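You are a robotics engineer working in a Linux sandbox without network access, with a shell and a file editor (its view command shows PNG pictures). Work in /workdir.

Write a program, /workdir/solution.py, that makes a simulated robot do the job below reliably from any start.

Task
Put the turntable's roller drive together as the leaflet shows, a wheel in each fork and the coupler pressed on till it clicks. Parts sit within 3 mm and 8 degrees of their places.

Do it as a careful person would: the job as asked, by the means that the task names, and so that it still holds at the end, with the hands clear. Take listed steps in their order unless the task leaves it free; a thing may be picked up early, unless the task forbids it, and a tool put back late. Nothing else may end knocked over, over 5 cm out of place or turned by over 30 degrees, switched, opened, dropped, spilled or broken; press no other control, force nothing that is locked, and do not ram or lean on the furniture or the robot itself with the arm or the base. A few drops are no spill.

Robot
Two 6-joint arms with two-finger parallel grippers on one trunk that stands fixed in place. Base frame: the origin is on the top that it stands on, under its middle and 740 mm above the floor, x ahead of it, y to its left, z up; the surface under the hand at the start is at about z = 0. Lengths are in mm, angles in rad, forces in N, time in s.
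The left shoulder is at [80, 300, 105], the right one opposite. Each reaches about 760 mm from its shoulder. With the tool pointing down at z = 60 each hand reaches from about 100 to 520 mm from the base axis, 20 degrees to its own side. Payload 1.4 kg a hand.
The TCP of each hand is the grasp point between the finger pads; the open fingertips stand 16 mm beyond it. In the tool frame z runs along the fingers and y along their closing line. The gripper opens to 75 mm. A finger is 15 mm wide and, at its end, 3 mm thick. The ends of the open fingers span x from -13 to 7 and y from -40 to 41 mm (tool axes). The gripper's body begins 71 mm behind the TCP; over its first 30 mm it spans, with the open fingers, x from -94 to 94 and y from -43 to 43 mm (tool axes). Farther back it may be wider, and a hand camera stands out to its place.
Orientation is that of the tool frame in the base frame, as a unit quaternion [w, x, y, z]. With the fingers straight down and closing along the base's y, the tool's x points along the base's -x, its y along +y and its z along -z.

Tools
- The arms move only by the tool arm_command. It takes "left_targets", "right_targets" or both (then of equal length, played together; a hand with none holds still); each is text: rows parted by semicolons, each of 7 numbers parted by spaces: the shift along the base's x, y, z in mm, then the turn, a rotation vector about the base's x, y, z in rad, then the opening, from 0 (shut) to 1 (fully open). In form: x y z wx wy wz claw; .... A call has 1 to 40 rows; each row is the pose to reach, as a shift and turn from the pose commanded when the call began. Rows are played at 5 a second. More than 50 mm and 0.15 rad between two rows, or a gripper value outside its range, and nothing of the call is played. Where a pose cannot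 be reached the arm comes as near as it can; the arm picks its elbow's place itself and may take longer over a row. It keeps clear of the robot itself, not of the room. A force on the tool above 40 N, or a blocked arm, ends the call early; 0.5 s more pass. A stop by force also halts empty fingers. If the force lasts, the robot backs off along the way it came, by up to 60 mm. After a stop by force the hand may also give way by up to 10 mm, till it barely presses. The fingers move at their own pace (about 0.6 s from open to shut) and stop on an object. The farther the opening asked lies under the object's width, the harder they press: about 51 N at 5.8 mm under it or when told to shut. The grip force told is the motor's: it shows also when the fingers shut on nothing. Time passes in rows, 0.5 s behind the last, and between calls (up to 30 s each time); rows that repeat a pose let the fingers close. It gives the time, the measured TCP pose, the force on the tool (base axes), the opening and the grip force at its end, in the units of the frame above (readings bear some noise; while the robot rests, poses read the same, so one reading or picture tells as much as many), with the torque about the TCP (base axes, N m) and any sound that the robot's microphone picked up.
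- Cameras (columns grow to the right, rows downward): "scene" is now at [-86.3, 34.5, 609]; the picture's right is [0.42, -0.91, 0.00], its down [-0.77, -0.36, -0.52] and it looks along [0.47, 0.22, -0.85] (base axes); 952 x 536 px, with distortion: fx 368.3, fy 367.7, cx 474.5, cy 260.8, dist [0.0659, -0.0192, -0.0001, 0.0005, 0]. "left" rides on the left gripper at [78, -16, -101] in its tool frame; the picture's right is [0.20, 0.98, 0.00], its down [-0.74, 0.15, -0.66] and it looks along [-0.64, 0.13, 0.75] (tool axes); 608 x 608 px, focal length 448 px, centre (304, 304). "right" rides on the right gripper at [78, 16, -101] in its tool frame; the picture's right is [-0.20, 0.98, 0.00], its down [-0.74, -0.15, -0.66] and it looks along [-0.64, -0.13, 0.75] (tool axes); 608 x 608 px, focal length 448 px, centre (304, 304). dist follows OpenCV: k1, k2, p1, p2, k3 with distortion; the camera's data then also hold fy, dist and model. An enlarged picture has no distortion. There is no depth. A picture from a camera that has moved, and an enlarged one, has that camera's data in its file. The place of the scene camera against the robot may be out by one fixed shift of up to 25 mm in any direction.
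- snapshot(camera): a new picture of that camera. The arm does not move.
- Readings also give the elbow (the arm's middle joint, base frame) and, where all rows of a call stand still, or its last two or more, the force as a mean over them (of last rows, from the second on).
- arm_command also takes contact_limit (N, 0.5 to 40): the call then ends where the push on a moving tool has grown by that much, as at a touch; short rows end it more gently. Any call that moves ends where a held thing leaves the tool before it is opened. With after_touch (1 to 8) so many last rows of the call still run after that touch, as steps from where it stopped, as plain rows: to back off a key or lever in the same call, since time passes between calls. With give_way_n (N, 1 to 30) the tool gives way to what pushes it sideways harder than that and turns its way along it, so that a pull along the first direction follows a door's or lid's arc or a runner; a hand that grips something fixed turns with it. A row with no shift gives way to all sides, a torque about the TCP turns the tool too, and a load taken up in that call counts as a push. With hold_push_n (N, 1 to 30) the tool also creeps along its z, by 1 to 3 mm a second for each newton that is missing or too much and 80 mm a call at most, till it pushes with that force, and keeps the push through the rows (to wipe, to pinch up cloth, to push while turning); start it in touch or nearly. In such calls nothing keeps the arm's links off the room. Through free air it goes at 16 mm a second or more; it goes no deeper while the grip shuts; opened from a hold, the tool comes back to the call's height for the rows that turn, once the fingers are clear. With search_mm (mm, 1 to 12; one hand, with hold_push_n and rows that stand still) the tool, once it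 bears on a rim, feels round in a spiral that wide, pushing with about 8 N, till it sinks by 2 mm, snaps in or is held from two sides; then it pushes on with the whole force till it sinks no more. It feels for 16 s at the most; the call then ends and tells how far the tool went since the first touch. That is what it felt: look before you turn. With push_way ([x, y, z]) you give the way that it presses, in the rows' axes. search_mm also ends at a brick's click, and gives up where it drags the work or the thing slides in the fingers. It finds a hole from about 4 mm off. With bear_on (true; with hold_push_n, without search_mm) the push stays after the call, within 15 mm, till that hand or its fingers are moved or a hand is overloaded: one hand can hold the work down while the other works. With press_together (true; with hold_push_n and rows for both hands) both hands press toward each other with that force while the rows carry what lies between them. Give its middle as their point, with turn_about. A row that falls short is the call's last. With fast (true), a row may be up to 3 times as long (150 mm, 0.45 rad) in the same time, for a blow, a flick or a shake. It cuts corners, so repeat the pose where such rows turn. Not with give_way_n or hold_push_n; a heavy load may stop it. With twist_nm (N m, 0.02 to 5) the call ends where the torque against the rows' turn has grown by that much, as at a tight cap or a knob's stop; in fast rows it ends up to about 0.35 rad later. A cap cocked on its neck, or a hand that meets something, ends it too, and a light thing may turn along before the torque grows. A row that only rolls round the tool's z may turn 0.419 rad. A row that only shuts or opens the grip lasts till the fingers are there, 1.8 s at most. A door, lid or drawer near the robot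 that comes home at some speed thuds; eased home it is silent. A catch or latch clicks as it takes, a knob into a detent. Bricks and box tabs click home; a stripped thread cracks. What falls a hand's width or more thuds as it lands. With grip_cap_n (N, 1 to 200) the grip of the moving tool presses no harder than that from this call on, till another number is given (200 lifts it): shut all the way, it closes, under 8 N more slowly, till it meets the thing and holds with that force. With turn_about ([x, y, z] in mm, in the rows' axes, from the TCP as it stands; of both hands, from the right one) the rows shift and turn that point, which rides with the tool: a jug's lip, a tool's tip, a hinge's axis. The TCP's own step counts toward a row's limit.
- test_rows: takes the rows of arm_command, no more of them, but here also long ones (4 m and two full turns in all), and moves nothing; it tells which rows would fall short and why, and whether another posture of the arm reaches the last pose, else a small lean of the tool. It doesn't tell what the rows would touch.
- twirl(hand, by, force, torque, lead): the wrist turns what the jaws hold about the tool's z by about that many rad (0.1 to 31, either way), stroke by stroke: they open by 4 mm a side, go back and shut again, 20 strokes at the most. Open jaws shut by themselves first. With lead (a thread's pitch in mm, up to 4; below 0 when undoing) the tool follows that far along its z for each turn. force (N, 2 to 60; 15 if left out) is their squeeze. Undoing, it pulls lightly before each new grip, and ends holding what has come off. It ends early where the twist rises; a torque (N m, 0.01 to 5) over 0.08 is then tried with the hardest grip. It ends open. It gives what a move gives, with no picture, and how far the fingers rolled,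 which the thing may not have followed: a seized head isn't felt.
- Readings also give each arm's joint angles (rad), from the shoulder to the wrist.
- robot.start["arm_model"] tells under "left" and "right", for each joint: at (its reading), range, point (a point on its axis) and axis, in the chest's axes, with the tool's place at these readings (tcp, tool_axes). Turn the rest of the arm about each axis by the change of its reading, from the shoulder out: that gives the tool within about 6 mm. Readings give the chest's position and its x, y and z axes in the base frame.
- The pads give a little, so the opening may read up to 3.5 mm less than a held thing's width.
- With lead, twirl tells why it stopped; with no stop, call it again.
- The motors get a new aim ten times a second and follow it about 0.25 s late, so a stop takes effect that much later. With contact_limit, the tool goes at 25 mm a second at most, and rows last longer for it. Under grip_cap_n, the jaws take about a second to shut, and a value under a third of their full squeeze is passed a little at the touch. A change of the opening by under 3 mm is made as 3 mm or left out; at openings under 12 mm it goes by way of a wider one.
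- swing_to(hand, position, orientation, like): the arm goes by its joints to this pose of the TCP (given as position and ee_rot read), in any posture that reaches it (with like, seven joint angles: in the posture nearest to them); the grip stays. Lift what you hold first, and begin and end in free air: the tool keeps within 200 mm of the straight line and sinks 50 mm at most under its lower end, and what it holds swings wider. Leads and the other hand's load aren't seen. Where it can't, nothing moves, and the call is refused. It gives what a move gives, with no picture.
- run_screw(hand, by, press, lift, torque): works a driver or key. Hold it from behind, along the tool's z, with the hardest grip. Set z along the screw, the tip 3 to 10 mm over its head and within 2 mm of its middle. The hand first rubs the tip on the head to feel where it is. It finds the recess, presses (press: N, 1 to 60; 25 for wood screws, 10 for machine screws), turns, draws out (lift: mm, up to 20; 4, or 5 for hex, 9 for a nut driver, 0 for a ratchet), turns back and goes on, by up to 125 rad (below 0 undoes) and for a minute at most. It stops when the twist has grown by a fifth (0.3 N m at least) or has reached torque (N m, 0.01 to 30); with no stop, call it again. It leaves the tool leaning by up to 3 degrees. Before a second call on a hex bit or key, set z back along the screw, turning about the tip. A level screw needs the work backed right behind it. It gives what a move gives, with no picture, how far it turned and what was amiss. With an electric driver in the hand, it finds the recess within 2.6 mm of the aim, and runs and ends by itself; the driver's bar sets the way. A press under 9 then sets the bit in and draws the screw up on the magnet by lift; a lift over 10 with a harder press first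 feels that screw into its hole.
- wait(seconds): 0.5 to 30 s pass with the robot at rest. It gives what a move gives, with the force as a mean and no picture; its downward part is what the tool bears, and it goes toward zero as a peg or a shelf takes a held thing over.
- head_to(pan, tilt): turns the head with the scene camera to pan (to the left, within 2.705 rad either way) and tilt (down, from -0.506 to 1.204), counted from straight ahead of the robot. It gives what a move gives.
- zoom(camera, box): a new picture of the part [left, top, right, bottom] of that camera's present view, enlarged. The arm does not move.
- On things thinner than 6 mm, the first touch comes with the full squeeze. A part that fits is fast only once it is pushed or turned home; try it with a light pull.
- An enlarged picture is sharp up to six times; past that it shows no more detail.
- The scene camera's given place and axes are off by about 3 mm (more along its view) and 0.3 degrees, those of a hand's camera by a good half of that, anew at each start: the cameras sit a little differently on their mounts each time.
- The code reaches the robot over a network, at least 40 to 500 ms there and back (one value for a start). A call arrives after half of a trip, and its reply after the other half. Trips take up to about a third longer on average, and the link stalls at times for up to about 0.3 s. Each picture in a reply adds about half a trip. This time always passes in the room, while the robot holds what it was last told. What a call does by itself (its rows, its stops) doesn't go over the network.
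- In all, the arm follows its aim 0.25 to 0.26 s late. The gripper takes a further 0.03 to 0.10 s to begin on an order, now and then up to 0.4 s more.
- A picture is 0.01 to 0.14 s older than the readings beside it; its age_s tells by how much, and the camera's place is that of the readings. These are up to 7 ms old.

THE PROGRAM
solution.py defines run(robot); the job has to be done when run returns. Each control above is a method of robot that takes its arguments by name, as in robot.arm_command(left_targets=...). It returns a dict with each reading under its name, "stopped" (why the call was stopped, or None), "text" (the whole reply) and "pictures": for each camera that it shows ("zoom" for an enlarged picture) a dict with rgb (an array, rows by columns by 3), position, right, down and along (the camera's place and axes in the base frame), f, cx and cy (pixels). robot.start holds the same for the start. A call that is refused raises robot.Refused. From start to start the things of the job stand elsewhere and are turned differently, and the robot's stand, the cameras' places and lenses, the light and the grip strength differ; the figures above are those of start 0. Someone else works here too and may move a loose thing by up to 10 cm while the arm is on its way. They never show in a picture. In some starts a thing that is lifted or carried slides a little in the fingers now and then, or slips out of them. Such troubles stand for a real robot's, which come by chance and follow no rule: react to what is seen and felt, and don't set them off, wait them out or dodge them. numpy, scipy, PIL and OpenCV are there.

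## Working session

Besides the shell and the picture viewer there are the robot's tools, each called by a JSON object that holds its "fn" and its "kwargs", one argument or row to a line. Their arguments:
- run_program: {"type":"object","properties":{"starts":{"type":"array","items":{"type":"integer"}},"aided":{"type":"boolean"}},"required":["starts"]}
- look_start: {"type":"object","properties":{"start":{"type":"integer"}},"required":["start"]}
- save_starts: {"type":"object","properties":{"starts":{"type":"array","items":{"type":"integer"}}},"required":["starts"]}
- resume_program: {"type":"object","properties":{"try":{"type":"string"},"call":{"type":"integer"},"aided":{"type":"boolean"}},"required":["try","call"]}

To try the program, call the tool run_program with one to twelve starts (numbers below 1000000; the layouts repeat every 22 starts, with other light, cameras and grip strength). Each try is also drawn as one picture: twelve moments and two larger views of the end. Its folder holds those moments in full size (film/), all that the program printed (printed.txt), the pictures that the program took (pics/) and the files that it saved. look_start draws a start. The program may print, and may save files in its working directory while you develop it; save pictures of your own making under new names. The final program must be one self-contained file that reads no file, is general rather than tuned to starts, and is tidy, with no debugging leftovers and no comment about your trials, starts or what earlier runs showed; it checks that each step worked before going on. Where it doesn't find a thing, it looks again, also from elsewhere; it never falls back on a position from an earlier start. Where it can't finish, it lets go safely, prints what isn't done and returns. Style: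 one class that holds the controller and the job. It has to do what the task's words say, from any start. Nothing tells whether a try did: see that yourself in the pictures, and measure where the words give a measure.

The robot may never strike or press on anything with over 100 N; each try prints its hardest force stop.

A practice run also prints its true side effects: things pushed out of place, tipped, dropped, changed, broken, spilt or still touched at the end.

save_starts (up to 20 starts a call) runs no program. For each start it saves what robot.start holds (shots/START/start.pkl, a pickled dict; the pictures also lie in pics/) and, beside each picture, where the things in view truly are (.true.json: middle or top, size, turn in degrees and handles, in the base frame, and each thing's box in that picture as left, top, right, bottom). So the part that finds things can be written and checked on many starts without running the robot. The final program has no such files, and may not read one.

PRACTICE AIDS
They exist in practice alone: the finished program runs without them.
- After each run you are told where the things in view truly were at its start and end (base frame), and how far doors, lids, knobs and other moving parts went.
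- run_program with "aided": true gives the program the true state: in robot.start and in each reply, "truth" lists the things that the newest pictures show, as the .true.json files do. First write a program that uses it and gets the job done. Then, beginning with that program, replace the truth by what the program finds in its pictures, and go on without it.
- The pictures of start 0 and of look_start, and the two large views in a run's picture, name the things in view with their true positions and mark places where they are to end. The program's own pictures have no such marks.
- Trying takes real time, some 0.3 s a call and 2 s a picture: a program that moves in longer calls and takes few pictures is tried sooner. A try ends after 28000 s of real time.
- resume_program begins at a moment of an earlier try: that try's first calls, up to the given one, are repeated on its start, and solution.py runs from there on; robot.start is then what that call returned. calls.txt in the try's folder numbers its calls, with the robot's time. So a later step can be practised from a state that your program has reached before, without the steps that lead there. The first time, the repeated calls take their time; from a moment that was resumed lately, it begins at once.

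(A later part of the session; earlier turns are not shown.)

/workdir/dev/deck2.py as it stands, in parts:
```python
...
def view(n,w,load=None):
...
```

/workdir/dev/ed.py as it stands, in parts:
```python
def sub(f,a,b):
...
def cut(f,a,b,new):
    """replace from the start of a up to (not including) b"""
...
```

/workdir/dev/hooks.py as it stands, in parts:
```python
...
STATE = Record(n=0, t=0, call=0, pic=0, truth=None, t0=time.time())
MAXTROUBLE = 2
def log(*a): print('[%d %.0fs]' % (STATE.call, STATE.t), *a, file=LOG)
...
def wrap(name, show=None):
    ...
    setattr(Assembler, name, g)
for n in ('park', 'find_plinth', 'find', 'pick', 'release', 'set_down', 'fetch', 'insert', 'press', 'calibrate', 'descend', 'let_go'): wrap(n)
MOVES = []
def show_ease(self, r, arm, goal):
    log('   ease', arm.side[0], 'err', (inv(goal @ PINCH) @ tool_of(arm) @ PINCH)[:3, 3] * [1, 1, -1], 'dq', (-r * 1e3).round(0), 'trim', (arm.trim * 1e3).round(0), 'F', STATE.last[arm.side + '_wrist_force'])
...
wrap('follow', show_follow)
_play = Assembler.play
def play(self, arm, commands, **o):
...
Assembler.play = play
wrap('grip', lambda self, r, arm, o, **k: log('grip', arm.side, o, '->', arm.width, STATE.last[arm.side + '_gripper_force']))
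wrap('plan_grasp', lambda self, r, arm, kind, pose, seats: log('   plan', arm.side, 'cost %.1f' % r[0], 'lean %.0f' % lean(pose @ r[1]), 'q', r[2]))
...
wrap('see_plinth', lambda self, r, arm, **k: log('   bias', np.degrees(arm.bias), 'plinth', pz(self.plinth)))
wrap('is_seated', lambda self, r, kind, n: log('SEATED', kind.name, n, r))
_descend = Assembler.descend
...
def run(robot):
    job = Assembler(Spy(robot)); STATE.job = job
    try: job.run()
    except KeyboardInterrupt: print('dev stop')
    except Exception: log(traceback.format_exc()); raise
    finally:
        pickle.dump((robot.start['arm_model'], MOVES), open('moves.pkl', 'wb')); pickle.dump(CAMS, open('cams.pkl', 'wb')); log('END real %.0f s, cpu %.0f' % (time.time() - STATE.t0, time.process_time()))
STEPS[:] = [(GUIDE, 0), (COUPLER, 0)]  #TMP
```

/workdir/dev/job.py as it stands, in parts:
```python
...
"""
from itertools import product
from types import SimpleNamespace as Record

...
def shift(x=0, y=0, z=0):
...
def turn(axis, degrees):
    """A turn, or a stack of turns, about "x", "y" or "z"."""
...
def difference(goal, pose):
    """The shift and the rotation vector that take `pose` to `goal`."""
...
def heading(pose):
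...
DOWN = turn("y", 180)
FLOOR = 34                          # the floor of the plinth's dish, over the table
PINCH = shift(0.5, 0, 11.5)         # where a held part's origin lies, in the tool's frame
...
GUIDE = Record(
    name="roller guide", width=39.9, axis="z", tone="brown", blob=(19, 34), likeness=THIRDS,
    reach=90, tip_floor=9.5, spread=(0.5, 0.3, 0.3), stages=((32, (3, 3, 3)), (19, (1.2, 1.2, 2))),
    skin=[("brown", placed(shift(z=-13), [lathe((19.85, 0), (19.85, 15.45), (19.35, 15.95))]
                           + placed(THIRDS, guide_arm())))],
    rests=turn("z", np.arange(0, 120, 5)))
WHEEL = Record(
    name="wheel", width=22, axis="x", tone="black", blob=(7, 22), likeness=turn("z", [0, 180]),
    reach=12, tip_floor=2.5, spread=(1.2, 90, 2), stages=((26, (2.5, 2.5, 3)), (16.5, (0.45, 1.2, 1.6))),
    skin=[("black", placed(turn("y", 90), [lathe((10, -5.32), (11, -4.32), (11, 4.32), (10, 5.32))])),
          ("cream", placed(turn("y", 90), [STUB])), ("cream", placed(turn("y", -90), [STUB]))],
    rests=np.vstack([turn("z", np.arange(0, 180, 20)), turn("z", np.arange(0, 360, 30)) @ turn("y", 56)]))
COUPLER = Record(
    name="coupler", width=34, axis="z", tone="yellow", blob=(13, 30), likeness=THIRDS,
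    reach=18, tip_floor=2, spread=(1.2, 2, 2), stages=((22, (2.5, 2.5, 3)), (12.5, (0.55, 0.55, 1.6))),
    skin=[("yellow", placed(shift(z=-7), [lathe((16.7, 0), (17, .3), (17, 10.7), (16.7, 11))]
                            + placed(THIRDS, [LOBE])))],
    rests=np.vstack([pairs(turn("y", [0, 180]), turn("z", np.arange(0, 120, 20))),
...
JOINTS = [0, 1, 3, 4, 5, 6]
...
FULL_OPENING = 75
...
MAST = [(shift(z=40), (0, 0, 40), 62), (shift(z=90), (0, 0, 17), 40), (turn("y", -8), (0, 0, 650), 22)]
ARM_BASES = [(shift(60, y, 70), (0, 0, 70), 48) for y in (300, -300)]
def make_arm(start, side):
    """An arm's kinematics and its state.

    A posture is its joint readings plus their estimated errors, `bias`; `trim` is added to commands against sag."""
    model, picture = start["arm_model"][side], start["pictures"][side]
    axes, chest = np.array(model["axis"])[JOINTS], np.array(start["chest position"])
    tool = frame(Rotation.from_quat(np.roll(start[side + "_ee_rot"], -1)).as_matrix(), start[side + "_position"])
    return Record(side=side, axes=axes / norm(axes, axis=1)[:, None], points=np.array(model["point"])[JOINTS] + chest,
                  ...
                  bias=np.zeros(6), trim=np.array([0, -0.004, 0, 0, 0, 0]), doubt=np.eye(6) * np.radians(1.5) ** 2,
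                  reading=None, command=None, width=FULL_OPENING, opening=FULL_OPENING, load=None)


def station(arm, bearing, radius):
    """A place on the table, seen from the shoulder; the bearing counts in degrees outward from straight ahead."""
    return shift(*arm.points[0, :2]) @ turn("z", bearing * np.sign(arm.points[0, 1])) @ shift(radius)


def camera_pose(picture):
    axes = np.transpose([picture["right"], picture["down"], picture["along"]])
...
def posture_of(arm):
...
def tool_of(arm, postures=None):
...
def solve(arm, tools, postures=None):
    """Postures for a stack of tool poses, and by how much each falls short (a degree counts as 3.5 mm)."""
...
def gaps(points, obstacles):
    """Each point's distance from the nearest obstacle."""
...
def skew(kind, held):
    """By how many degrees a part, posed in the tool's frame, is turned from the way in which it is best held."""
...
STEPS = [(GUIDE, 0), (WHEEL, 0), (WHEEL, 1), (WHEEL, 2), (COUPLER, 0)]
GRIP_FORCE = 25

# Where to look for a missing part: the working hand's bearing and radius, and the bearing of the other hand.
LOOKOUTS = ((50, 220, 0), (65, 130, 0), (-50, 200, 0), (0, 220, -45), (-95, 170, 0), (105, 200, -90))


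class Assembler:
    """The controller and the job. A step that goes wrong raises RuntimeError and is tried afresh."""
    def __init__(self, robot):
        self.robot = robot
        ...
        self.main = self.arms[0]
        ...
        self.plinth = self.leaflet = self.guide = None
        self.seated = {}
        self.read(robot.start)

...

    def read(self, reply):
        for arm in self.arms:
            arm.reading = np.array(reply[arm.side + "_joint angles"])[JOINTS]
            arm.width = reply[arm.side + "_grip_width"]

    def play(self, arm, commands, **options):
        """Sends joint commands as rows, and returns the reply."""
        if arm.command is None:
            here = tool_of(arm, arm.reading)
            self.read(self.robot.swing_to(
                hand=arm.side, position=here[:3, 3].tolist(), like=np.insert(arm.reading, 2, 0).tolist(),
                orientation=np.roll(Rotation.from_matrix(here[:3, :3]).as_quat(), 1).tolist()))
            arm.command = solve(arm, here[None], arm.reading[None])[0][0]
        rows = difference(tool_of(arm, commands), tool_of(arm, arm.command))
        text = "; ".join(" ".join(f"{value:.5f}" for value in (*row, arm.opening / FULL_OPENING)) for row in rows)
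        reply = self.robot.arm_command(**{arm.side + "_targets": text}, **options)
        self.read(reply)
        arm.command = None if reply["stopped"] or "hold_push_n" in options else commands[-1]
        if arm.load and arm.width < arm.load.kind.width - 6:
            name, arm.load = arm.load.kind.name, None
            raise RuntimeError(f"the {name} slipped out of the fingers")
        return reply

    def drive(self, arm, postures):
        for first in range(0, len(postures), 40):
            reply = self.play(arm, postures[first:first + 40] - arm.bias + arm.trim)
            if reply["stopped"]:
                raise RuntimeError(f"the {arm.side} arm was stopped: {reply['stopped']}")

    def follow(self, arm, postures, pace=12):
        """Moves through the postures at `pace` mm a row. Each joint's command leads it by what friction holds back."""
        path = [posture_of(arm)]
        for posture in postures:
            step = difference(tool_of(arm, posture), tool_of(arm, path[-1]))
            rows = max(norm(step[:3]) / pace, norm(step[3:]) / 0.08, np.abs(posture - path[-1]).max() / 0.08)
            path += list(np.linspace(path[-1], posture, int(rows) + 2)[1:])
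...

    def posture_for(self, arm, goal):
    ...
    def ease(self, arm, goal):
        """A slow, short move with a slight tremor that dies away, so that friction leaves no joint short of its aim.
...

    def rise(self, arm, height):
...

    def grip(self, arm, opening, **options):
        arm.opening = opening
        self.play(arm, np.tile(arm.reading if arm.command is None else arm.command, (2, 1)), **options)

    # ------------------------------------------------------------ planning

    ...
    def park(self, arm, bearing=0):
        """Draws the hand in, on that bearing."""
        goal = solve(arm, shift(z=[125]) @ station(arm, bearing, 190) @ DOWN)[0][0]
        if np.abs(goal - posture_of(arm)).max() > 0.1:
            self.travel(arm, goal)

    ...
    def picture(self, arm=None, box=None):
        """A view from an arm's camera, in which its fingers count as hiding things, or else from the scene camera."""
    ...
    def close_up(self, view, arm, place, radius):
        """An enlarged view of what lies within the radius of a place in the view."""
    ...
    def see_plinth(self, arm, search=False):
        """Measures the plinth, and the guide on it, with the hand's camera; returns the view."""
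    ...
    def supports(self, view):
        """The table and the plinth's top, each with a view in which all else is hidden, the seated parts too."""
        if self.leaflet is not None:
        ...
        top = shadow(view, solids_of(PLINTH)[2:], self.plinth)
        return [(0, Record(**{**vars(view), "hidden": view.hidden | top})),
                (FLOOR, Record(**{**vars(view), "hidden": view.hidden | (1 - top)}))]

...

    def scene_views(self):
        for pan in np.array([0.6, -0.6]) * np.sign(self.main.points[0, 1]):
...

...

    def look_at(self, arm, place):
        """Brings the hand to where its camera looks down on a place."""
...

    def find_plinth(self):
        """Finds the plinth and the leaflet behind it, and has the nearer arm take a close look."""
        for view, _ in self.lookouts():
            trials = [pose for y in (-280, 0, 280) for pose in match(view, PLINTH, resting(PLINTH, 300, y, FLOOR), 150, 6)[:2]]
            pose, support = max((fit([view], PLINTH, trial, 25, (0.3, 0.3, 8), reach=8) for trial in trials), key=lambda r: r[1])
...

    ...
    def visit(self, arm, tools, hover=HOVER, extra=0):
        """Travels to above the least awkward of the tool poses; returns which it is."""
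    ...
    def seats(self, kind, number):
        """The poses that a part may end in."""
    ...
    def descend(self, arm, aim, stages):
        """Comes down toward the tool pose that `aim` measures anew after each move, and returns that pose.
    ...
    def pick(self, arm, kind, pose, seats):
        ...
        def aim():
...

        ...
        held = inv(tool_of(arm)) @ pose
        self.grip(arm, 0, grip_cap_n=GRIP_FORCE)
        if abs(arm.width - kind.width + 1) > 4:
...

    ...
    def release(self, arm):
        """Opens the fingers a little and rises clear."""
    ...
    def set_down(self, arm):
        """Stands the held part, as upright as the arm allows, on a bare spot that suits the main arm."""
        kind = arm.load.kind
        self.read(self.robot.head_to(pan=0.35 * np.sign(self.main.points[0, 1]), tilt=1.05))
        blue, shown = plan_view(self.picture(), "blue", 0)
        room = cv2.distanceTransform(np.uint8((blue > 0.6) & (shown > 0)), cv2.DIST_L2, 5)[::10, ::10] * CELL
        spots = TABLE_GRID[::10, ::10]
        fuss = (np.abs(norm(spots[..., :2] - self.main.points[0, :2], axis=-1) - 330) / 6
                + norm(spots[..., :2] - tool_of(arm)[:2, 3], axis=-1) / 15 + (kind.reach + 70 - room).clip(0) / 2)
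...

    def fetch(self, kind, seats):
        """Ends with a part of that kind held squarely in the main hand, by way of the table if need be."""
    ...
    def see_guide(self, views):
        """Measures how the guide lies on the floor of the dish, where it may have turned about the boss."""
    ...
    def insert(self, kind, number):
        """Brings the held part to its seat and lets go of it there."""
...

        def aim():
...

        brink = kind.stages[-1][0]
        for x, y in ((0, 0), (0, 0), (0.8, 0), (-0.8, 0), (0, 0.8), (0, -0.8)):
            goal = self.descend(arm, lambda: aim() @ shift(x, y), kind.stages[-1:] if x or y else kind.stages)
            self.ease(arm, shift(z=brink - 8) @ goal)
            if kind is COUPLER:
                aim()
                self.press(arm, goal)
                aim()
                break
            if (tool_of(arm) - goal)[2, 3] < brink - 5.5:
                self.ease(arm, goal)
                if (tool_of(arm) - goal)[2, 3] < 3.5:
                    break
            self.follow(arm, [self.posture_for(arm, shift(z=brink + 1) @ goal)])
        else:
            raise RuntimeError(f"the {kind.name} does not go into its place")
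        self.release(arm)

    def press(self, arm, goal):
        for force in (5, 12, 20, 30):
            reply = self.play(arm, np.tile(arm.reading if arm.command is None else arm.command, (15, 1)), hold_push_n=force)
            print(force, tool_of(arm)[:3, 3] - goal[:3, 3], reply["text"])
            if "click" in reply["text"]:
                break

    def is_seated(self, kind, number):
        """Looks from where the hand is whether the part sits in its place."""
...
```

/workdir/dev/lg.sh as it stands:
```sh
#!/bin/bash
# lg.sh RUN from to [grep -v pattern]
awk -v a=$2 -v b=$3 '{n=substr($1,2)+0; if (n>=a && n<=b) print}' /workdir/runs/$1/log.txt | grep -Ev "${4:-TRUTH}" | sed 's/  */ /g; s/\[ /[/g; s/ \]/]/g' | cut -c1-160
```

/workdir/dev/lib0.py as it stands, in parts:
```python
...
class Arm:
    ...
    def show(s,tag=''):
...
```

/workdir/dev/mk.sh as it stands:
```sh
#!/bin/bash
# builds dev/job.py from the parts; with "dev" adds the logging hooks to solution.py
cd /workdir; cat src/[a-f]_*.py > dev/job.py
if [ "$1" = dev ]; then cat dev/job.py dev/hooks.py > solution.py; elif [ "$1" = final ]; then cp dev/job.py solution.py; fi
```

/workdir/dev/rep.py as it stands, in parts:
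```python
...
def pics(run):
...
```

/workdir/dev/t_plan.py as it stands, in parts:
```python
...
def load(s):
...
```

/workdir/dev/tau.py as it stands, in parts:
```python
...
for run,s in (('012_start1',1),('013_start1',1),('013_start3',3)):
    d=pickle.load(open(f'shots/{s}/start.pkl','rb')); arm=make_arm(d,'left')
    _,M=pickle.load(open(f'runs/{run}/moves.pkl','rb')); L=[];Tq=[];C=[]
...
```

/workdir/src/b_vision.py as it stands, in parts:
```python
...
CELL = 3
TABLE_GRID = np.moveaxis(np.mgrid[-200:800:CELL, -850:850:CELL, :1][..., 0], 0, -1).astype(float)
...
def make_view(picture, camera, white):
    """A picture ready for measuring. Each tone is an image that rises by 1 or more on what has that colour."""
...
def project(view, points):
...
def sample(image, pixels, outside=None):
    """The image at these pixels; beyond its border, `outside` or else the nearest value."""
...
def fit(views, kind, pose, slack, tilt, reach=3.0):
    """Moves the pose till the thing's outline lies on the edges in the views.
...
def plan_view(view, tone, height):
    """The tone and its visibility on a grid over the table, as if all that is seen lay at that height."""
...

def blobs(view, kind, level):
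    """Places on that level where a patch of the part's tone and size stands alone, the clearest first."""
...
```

```bash
cd /workdir; head -24 runs/017_start3/printed.txt | cut -c1-700
```

```text
0 [314.0, 255.9, 72.0] [0.7, -1.0, -0.1] 32.8 48.5 [] None ([315.0, 259.0, 65.0], 1)
-2 [314.1, 255.9, 71.9] [-0.4, 0.6, 0.4] 32.8 48.6 [] None ([315.0, 259.0, 65.0], 1)
-2 [314.9, 255.7, 71.3] [-0.2, 1.0, 0.4] 32.8 48.4 [] None ([316.0, 259.0, 64.0], 1)
-2 [314.1, 255.5, 68.8] [0.8, -0.3, -0.5] 32.8 48.4 [] None ([315.0, 259.0, 61.0], 1)
-2 [314.4, 255.6, 68.3] [0.6, 0.1, 3.4] 32.8 48.7 [] None ([315.0, 259.0, 61.0], 1)
-2 [314.7, 255.9, 68.0] [1.2, -0.3, 5.1] 32.8 48.3 [] None ([315.0, 259.0, 61.0], 1)
-2 [314.8, 256.1, 67.8] [0.8, -0.2, 5.9] 32.8 48.2 [] None ([315.0, 259.0, 61.0], 1)
-2 [314.6, 255.5, 67.7] [0.9, 0.4, 8.4] 32.8 48.9 [] None ([315.0, 259.0, 61.0], 1)
-2 [314.6, 255.8, 67.6] [-0.1, 0.1, 10.0] 32.8 48.1 [] None ([315.0, 259.0, 61.0], 1)
-2 [314.7, 255.9, 67.4] [1.4, -0.4, 10.8] 32.8 48.5 [] None ([315.0, 259.0, 61.0], 1)
-2 [314.7, 256.0, 67.3] [0.0, -1.2, 12.1] 32.8 48.4 [] None ([315.0, 259.0, 61.0], 1)
-2 [314.7, 256.1, 67.2] [0.9, -1.4, 14.7] 32.8 48.8 [] None ([315.0, 259.0, 61.0], 1)
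-2 [314.6, 255.9, 67.1] [1.6, -1.9, 15.4] 32.8 48.6 [] None ([315.0, 259.0, 61.0], 1)
-2 [314.5, 256.0, 66.9] [0.9, -0.5, 15.5] 32.8 48.7 [] None ([315.0, 259.0, 61.0], 1)
-2 [314.3, 256.2, 66.0] [0.2, -2.1, 17.7] 32.8 48.9 ['heard: snap'] None ([315.0, 259.0, 60.0], 1)
keys ['stopped', 'time_s', 'left_position', 'left_ee_rot', 'left_wrist_force', 'left_ft_torque', 'left_grip_width', 'left_gripper_force', 'left_joint angles', 'left_elbow', 'right_position', 'right_ee_rot', 'right_wrist_force', 'right_ft_torque', 'right_grip_width', 'right_gripper_force', 'right_joint angles', 'right_elbow', "left joints allow a turn about the tool's z of", 'chest position', 'chest axes', 'head pan, tilt', 'heard', 'truth', 'pictures']
2 [314.2, 255.9, 66.1] [1.6, -0.1, 12.7] 32.8 48.7 [] None ([315.0, 259.0, 60.0], 1)
2 [314.4, 256.5, 66.1] [-0.4, -0.2, 12.5] 32.8 49.0 [] None ([315.0, 259.0, 60.0], 1)
2 [314.4, 256.5, 66.2] [-0.9, -0.6, 12.2] 32.8 48.6 [] None ([315.0, 259.0, 60.0], 1)
2 [314.3, 256.3, 66.3] [1.1, -0.7, 11.8] 32.8 48.0 [] None ([315.0, 259.0, 60.0], 1)
2 [314.2, 255.8, 66.4] [-0.4, 1.0, 8.6] 32.8 49.2 [] None ([315.0, 259.0, 60.0], 1)
2 [314.5, 256.0, 66.6] [-0.3, -0.7, 6.8] 32.8 48.5 [] None ([315.0, 259.0, 60.0], 1)
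2 [314.4, 256.0, 66.7] [-1.2, -0.1, 4.3] 32.8 48.8 [] None ([315.0, 259.0, 60.0], 1)
2 [314.4, 256.0, 66.7] [-0.7, 0.1, 5.3] 32.8 48.4 [] None ([315.0, 259.0, 60.0], 1)
```

```bash
cd /workdir; dev/lg.sh 016_start1 24 60 'plan|bias|TRUTH'; PYTHONPATH=dev python - <<'E'
from rep import *
P=pics('016_start1')
ims=[cv2.resize(cv2.imread(P[c]),(952 if c in(26,36,42) else 536,536)) for c in (26,32,36,33)]
cv2.imwrite('dev/a.png',np.vstack([np.hstack(ims[:2]),np.hstack(ims[2:])]))
print(sorted(P)[:40])
E
```

```text
[24 44s] !! TROUBLE in descend the roller guide is no longer where it was seen
[24 44s] let_go
[25 46s] follow l [372.47 617.39 73.54] err [1.31 -2.02 1.54] dq [6. -5. 3. 0. 2. 1.] F [1.5, 1.3, -0.1] w 54.1
[25 46s] fetch roller guide 
[25 46s] find roller guide
[30 46s] park right 0
[31 57s] follow l [186.88 453.11 117.86] err [0.06 -0.93 -0.64] dq [3. -9. 9. -7. 1. 7.] F [1.3, -0.1, 1.3] w 54.1
[45 69s] park right 0
[46 75s] follow l [105.28 400.7 117.84] err [0.69 0.63 -0.66] dq [6. -7. 5. -8. 3. 7.] F [1.8, 0.3, 0.3] w 54.1
[58 86s] park right 0
[59 98s] follow l [171.8 160.74 117.1] err [-2.17 -0.55 -1.4] dq [2. -6. 10. -6. -8. 4.] F [0.3, 0.8, -0.2] w 54.1Traceback (most recent call last):
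  File "<stdin>", line 1, in <module>
  File "/workdir/dev/rep.py", line 2, in <module>
    from job import *
  File "/workdir/dev/job.py", line 10, in <module>
    import cv2
ModuleNotFoundError: No module named 'cv2'
```

View /workdir/dev/a.png

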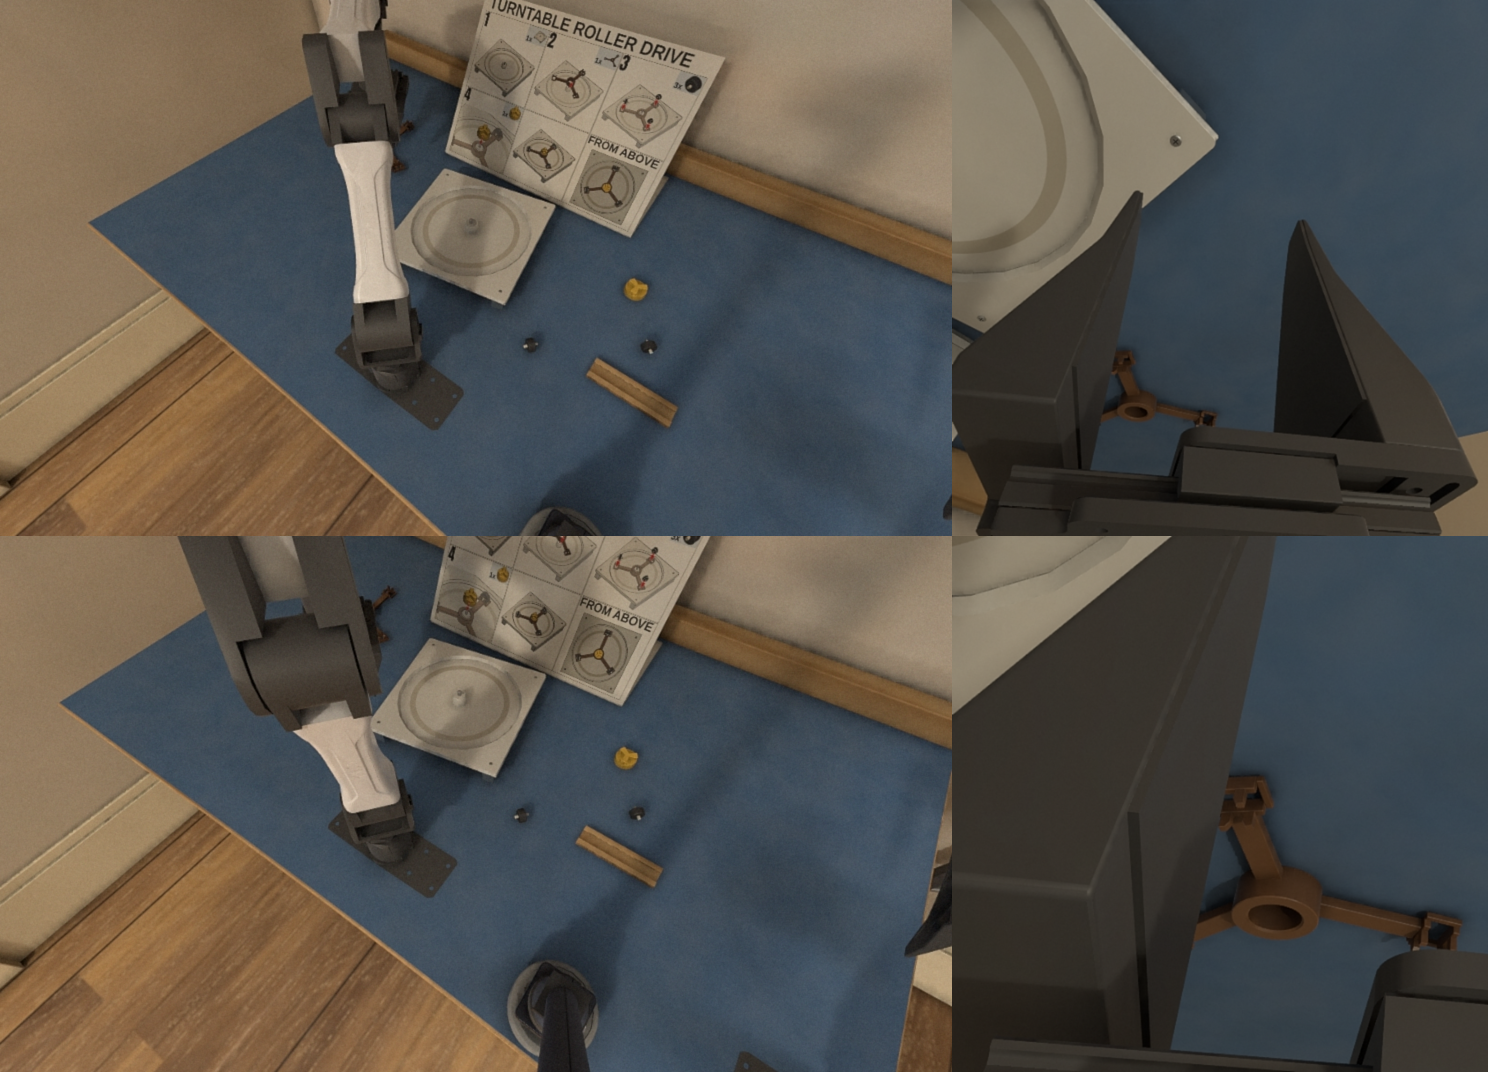

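```bash
cd /workdir; . dev/env; python - <<'E'
from rep import *
R=Run('016_start1')
ims=[show(R.view(c)) for c in (64,79)]
cv2.imwrite('dev/a.png',np.vstack(ims))
E
```

```text
(no output)
```

View /workdir/dev/a.png

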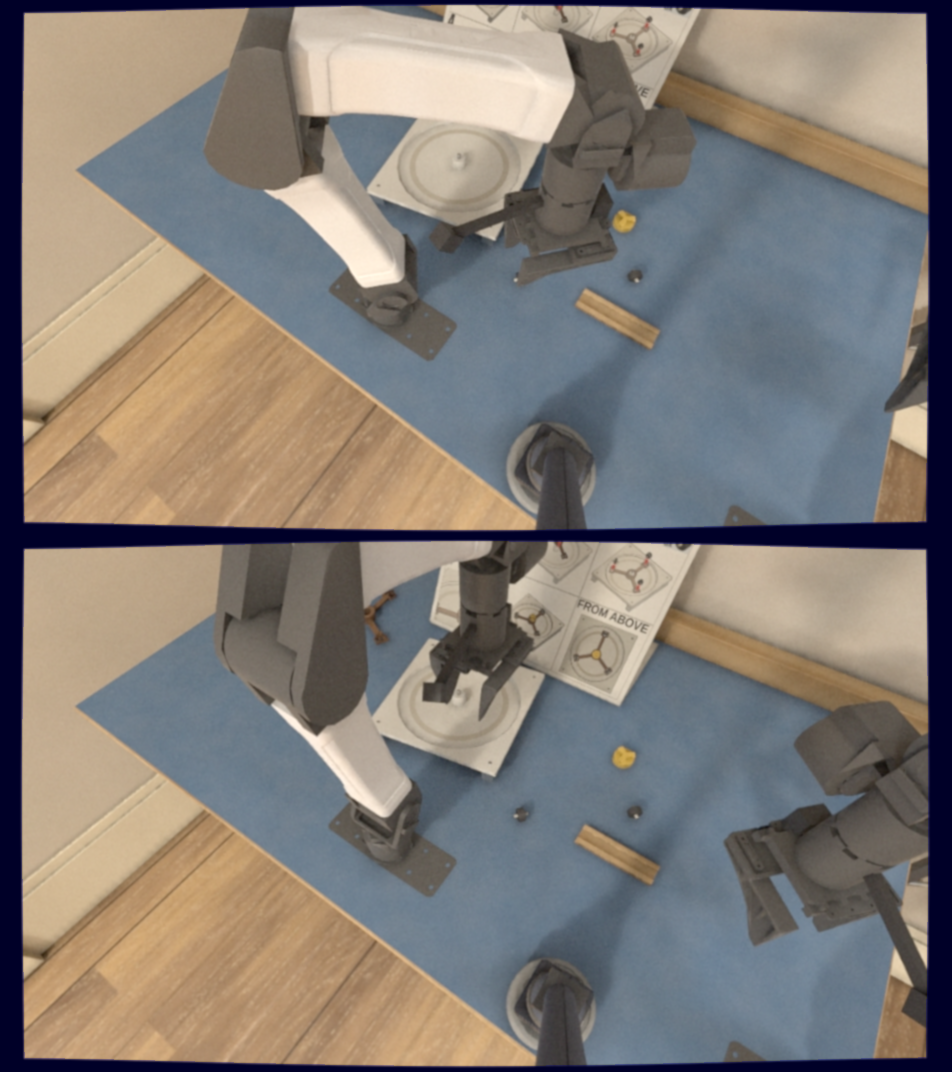

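```bash
cd /workdir; . dev/env; python - <<'E'
from rep import *
ims=[]
for s in range(22):
    st=pickle.load(open(f'shots/{s}/start.pkl','rb')); p=st['pictures']['scene']
    v=make_view(p,camera_pose(p),(0,0))
    G=np.moveaxis(np.mgrid[900:-300:-5,1000:-1000:-5,:1][...,0],0,-1).astype(float)
    px=project(v,G); im=sample(v.rgb,px,outside=0); im=np.ascontiguousarray(np.clip((im[...,::-1]/255)**.7*290,0,255).astype('uint8'))
    for y in (300,-300): cv2.circle(im,((1000-y)//5,(900-80)//5),520//5,(0,255,255),1)
    cv2.putText(im,str(s),(5,20),0,.7,(0,255,0),2); ims.append(im)
ims+=[ims[0]*0]*3
cv2.imwrite('dev/a.png',np.vstack([np.hstack(ims[i:i+5]) for i in range(0,25,5)]))
E
```

```text
(no output)
```

View /workdir/dev/a.png

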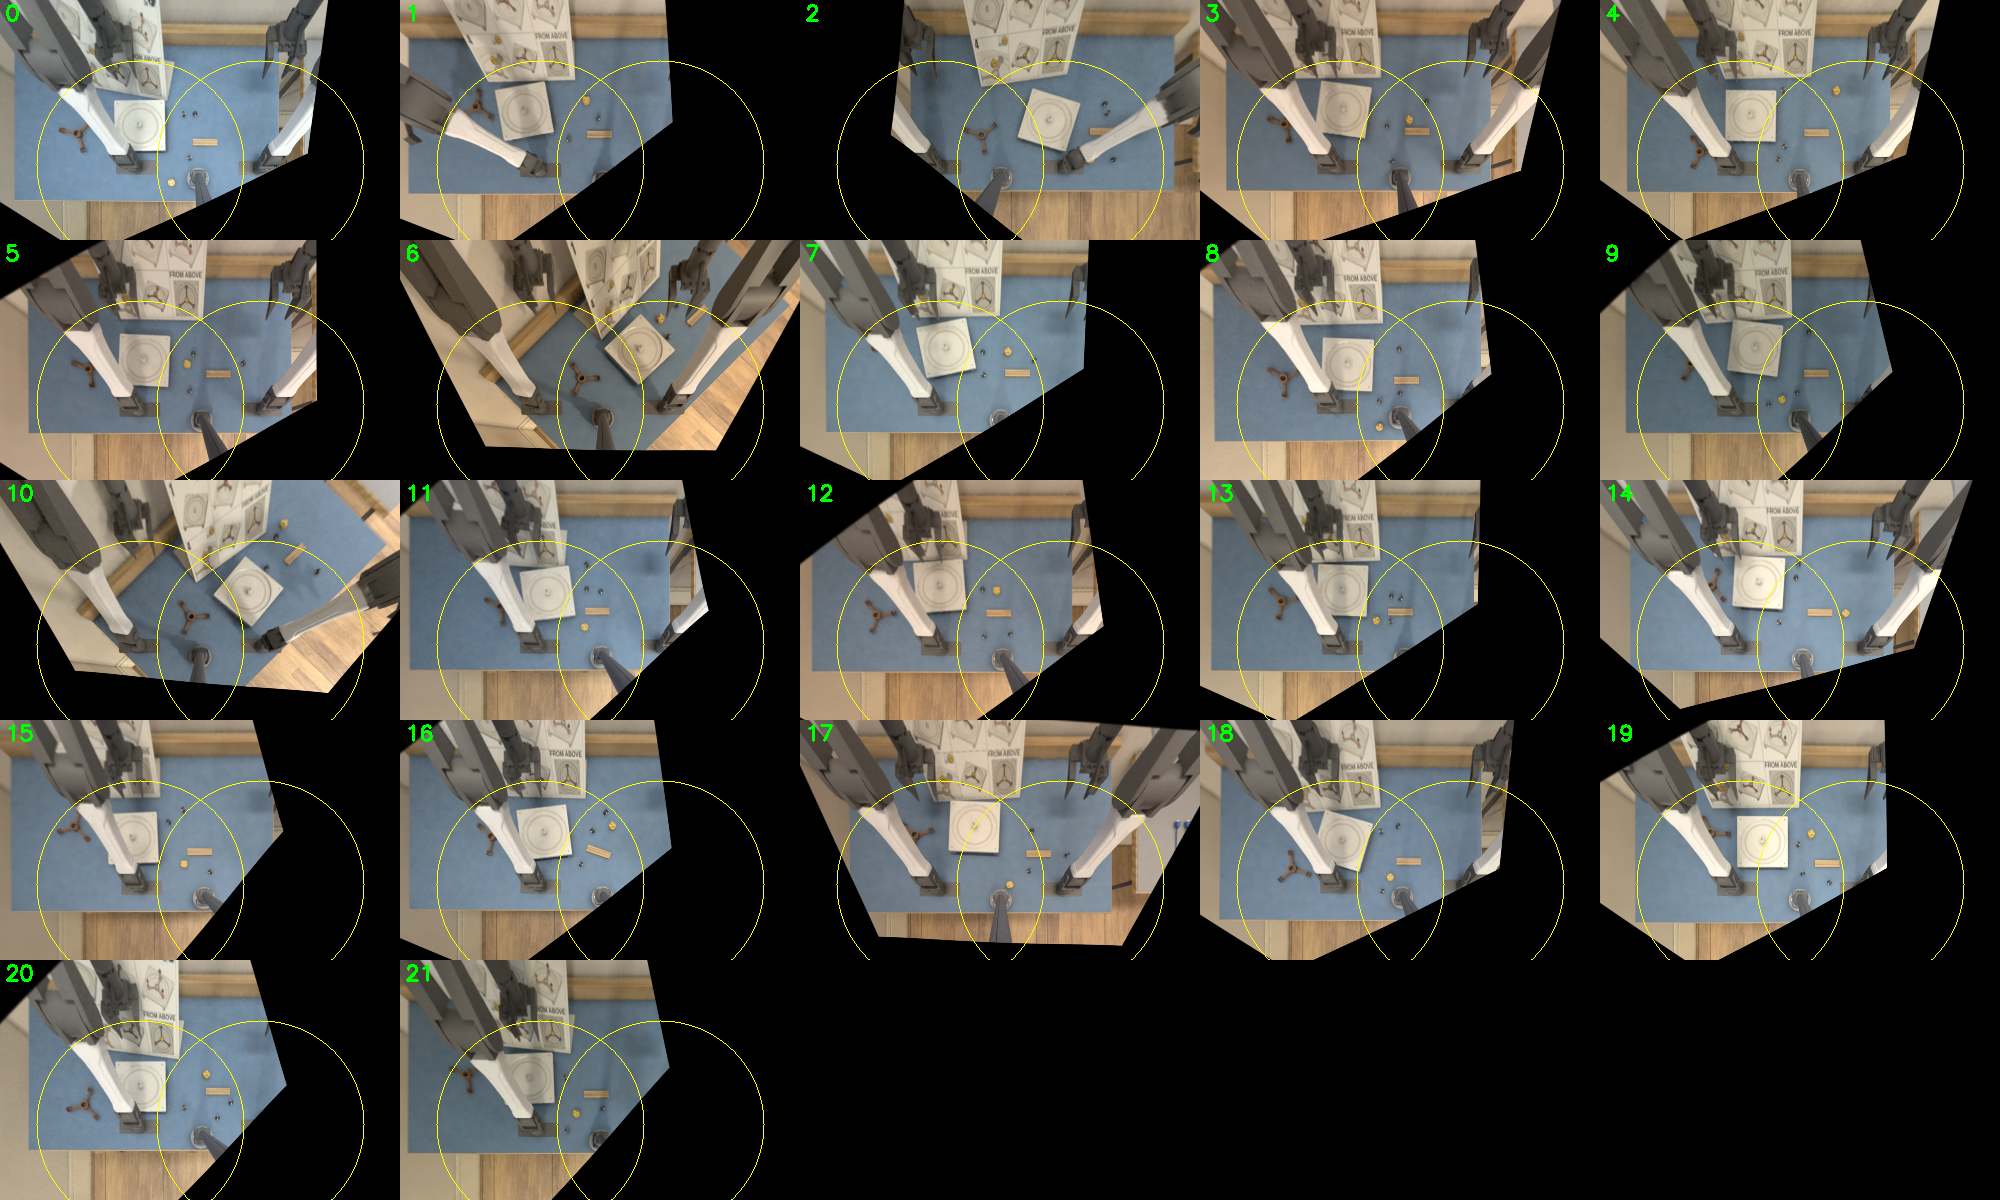

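```bash
cd /workdir; . dev/env; python - <<'E'
from ed import *
# ---- control
sub('d','''
# Where to look for a missing part: the working hand's bearing and radius, and the bearing of the other hand.
LOOKOUTS = ((50, 220, 0), (65, 130, 0), (-50, 200, 0), (0, 220, -45), (-95, 170, 0), (105, 200, -90))
''','')
sub('d','''GRIP_FORCE = 25
''','''MOST_PUSH = 31
''')
sub('d','''        self.seated = {}
''','''        self.seated, self.clicked, self.setback = {}, False, False
''')
cut('d','''    def read(self, reply):''','''    def follow(self''','''    def read(self, reply):
        for arm in self.arms:
            arm.reading = np.array(reply[arm.side + "_joint angles"])[JOINTS]
            arm.width, arm.push = reply[arm.side + "_grip_width"], reply[arm.side + "_wrist_force"][2]
        for sound in re.findall("snap|click|pop", str(reply.get("heard"))):
            self.clicked = sound != "pop"

    def send(self, arm, rows, **options):
        """Plays rows of shifts and turns, and checks that the arm went on to their end with what it held."""
        text = "; ".join(" ".join(f"{value:.5f}" for value in (*row, arm.opening / FULL_OPENING)) for row in rows)
        reply = self.robot.arm_command(**{arm.side + "_targets": text}, **options)
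        self.read(reply)
        if reply["stopped"]:
            arm.command = None
            self.read(self.robot.wait(seconds=1))
        if arm.load and arm.width < arm.load.kind.width - 8:
            name, arm.load, arm.command = arm.load.kind.name, None, None
            raise RuntimeError(f"the {name} slipped out of the fingers")
        if reply["stopped"]:
            raise RuntimeError(f"the {arm.side} arm was stopped: {reply['stopped']}")

    def drive(self, arm, postures):
        """Commands these postures, one a row. Rows count from the last command, which a swing sets when unknown."""
        if arm.command is None:
            here = tool_of(arm, arm.reading)
            self.read(self.robot.swing_to(
                hand=arm.side, position=here[:3, 3].tolist(), like=np.insert(arm.reading, 2, 0).tolist(),
                orientation=np.roll(Rotation.from_matrix(here[:3, :3]).as_quat(), 1).tolist()))
            arm.command = solve(arm, here[None], arm.reading[None])[0][0]
        for first in range(0, len(postures), 40):
            commands = postures[first:first + 40] - arm.bias + arm.trim
            self.send(arm, difference(tool_of(arm, commands), tool_of(arm, arm.command)))
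            arm.command = commands[-1]

''')
cut('d','''    def grip(self, arm''','''    # ------------------------------------------------------------ planning''','''    def grip(self, arm, opening, **options):
        arm.opening = opening
        self.send(arm, np.zeros((2, 6)), **options)

''')
sub('c','reading=None, command=None,','reading=None, command=None, push=0,')
sub('a','''from itertools import product
''','''import re
from itertools import product
''')
sub('a','name="roller guide", width=39.9,','name="roller guide", width=39.9, squeeze=25,')
sub('a','name="wheel", width=22,','name="wheel", width=22, squeeze=25,')
sub('a','name="coupler", width=34,','name="coupler", width=34, squeeze=45,')
sub('f','grip_cap_n=GRIP_FORCE','grip_cap_n=kind.squeeze')
sub('c','''def station(arm, bearing, radius):
    """A place on the table, seen from the shoulder; the bearing counts in degrees outward from straight ahead."""
    return shift(*arm.points[0, :2]) @ turn("z", bearing * np.sign(arm.points[0, 1])) @ shift(radius)


''','')
sub('d','''        """Draws the hand in, on that bearing."""
        goal = solve(arm, shift(z=[125]) @ station(arm, bearing, 190) @ DOWN)[0][0]
''','''        """Draws the hand in, on a bearing in degrees that counts outward from straight ahead."""
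        spot = shift(*arm.points[0, :2]) @ turn("z", [bearing * np.sign(arm.points[0, 1])]) @ shift(190, 0, 125)
        goal = solve(arm, spot @ DOWN)[0][0]
''')
# ---- seeing
sub('b','''def blobs(view, kind, level):''','''def bare_table(view, within=np.inf):
    """The cells of the grid that the view shows as bare table, within that distance of the camera."""
    blue, shown = plan_view(view, "blue", 0)
    bare = np.uint8((blue > 0.6) & (shown > 0) & (norm(TABLE_GRID - view.camera[:3, 3], axis=-1) < within))
    return cv2.morphologyEx(bare, cv2.MORPH_OPEN, np.ones((9, 9)))


def room_in(cells):
    """How far each of the cells lies from their border."""
    return cv2.distanceTransform(np.pad(cells, 1), cv2.DIST_L2, 5)[1:-1, 1:-1] * CELL


def blobs(view, kind, level):''')
cut('e','''    def scene_views(self):''','''    def look_at(self''','''    def survey(self, pan):
        """The scene camera's view, with the head turned that far toward the working arm's side."""
        self.read(self.robot.head_to(pan=pan * np.sign(self.main.points[0, 1]), tilt=1.05))
        return self.picture()

    def lookouts(self):
        """Views, and the arms that take them. The working hand goes wherever the most table is still unseen."""
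        arm, other = sorted(self.arms, key=lambda arm: arm is not self.main)
        span = norm(TABLE_GRID[..., :2] - arm.points[0, :2], axis=-1)
        open_ground = gaps(TABLE_GRID, ARM_BASES + MAST + [
            (self.plinth, (115, 115, 50), 15), (self.leaflet @ shift(200), (200, 210, 50), 15)]) > 0
        bare = np.zeros(span.shape, np.uint8)
        for count in range(10):
            if count or self.setback:
                view = self.picture(arm)
                yield view, arm
                bare |= bare_table(view, 380)
            self.park(other, -45 * (count % 6 > 2))
            for pan in (0.3, -0.55, 0.9) if count % 3 == 0 else (0.3,):
                view = self.survey(pan)
                yield view, None
                bare |= bare_table(view)
            table = cv2.fillConvexPoly(bare * 0, cv2.convexHull(cv2.findNonZero(np.uint8(room_in(bare) > 30))), 1)
            worth = cv2.GaussianBlur(np.float32(open_ground * table * (1 - bare)), (0, 0), 45 / CELL)
            worth *= (room_in(table) > 70) * (span > 120) * (span < 450)
            worth /= 400 + norm(TABLE_GRID[..., :2] - tool_of(arm)[:2, 3], axis=-1)
            place = TABLE_GRID.reshape(-1, 3)[worth.argmax()]
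            open_ground &= norm(TABLE_GRID - place, axis=-1) > 80
            try:
                self.look_at(arm, place[:2])
            except RuntimeError as trouble:
                print(trouble)

''')
sub('e','''        for view, _ in self.lookouts():
            trials''','''        for bearing, pan in product((None, 0, -45), (0.3, -0.3)):
            for arm in self.arms if bearing is not None else ():
                self.park(arm, bearing)
            view = self.survey(pan)
            trials''')
sub('e','''        return [(0, Record(**{**vars(view), "hidden": view.hidden | top})),
                (FLOOR, Record(**{**vars(view), "hidden": view.hidden | (1 - top)}))]''','''        return [(FLOOR, Record(**{**vars(view), "hidden": view.hidden | (1 - top)})),
                (0, Record(**{**vars(view), "hidden": view.hidden | top}))]''')
sub('e','"""The table and the plinth\'s top, each','"""The plinth\'s top and the table, each')
# ---- job
sub('f','''        self.read(self.robot.head_to(pan=0.35 * np.sign(self.main.points[0, 1]), tilt=1.05))
        blue, shown = plan_view(self.picture(), "blue", 0)
        room = cv2.distanceTransform(np.uint8((blue > 0.6) & (shown > 0)), cv2.DIST_L2, 5)[::10, ::10] * CELL
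        spots = TABLE_GRID[::10, ::10]
''','''        room, spots = room_in(bare_table(self.survey(0.3)))[::10, ::10], TABLE_GRID[::10, ::10]
''')
cut('f','''        brink = kind.stages[-1][0]
''','''    def is_seated(''','''        brink = kind.stages[-1][0]
        for x, y in ((0, 0), (0, 0), (0.8, 0), (-0.8, 0), (0, 0.8), (0, -0.8)):
            goal = self.descend(arm, lambda: aim() @ shift(x, y), kind.stages[-1:] if x or y else kind.stages)
            if self.sinks(arm, goal, brink - 8, 2.5) and self.sinks(arm, goal, 0, 3.5):
                if kind is not COUPLER or self.press(arm, goal):
                    return self.release(arm)
            self.follow(arm, [self.posture_for(arm, shift(z=brink + 1) @ goal)])
        raise RuntimeError(f"the {kind.name} does not go into its place")

    def sinks(self, arm, goal, height, leeway):
        """Eases the hand down to a height over the goal, and tells whether it got there."""
        self.ease(arm, shift(z=height) @ goal)
        return (tool_of(arm) - goal)[2, 3] < height + leeway

    def press(self, arm, goal):
        """Pushes the coupler down, a little harder each time, then takes the push off; tells whether it clicked."""
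        self.clicked = False
        postures = solve(arm, shift(z=-np.arange(0, 70, 1.5)) @ goal, np.tile(posture_of(arm), (47, 1)))[0]
        for row in range(2, len(postures), 2):
            self.drive(arm, postures[row - 1:row + 1])
            if self.clicked or arm.push > MOST_PUSH:
                break
        self.drive(arm, postures[row::-2])
        return self.clicked

''')
cut('f','''    def is_seated(''',None,'''    def check(self, kind, number):
        """Looks from where the hand is whether the part sits in its place, and keeps a note of it."""
        arm = self.main
        self.seated.pop((kind.name, number), None)
        view = self.see_plinth(arm)
        if kind is WHEEL:
            self.see_guide([view])
        seat = self.seats(kind, number)[0]
        close = self.close_up(view, arm, seat[:3, 3], kind.reach + 15)
        pose, support = fit([close], kind, seat, 2, 4)
        off = inv(seat) @ pose
        if support < 0.45 or norm(off[:3, 3]) > 2 or skew(kind, DOWN @ off) > 6:
            raise RuntimeError(f"the {kind.name} does not sit in its place")
        if kind is GUIDE:
            self.guide = shift(z=13) @ turn("z", heading(inv(self.plinth) @ pose))
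        self.seated[kind.name, number] = inv(self.plinth) @ pose

    def withdraw(self):
        """Raises the hands from wherever they were stopped. A coupler that has clicked home stays there."""
        for arm in self.arms:
            if arm.load and arm.load.kind is COUPLER and self.clicked:
                self.release(arm)
            if tool_of(arm)[2, 3] < 100:
                self.rise(arm, min(50, 110 - tool_of(arm)[2, 3]))

    def empty_hands(self):
        for arm in self.arms:
            if arm.load:
                self.set_down(arm)

    # ------------------------------------------------------------ the job

    def undone(self):
        return [(kind, number) for kind, number in STEPS
                if not (self.clicked if kind is COUPLER else (kind.name, number) in self.seated)]

    def next_step(self):
        """Fits the next part or, when all are on, looks the wheels over once more; tells whether the job is done."""
        self.withdraw()
        if self.plinth is None:
            self.find_plinth()
        self.empty_hands()
        for kind, number in self.undone()[:1]:
            self.fetch(kind, self.seats(kind, number))
            self.insert(kind, number)
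            if kind is not COUPLER:
                self.check(kind, number)
            return False
        for number in range(3):
            self.visit(self.main, self.seats(WHEEL, number) @ DOWN @ inv(PINCH), 60)
            self.check(WHEEL, number)
        return True

    def run(self):
        for arm in self.arms:
            self.park(arm, np.degrees(-arm.reading[0]) * np.sign(arm.points[0, 1]))
        for _ in range(20):
            try:
                if self.next_step():
                    break
                self.setback = False
            except (RuntimeError, self.robot.Refused) as trouble:
                print(trouble)
                self.setback = True
        self.withdraw()
        self.empty_hands()
        self.park(self.main)
        for kind, number in self.undone():
            print(f"Not done: the {kind.name} {number + 1} is not in its place.")


def run(robot):
    Assembler(robot).run()
''')
# ---- hooks
sub('h',"STEPS[:] = [(GUIDE, 0), (COUPLER, 0)]  #TMP\n","")
sub('h',"'descend', 'let_go')","'descend', 'withdraw', 'look_at', 'check')")
cut('h',"_play = Assembler.play","wrap('grip'","")
sub('h',"wrap('is_seated', lambda self, r, kind, n: log('SEATED', kind.name, n, r))","wrap('check', lambda self, r, kind, n: log('SEATED', kind.name, n, 'guide h%.1f' % heading(self.guide)))\nwrap('press', lambda self, r, arm, goal: log('PRESSED', r, 'F', arm.push))\nwrap('sinks', lambda self, r, arm, goal, h, l: log('SINKS', h, r, '%.1f' % (tool_of(arm) - goal)[2, 3]))")
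sub('h',"MAXTROUBLE = 2","MAXTROUBLE = 5")
sub('h',"pickle.dump((robot.start['arm_model'], MOVES), open('moves.pkl', 'wb')); ","")
sub('h',"MOVES = []\n","")
E
dev/mk.sh dev; python -c "import solution"; rm -rf log.txt ov; cat > dev/sum.sh <<'E'
#!/bin/bash
# sum.sh NNN : short summary of each try of that run
for d in /workdir/runs/$1_*; do echo "== $(basename $d)"; grep -E "TROUBLE|REFUSED|REPLY|SINKS.*False|PRESSED False|Error|END|set_down|pick right.*XXX" $d/log.txt | grep -v "heard: snap" | cut -c1-170; echo "   seated: $(grep -c SEATED $d/log.txt) looks: $(grep -c look_at $d/log.txt) eases: $(grep -c ' ease ' $d/log.txt) last: $(grep TRUTH $d/log.txt | tail -1 | cut -c1-200)"; done
E
chmod +x dev/sum.sh
```

```text
(no output)
```

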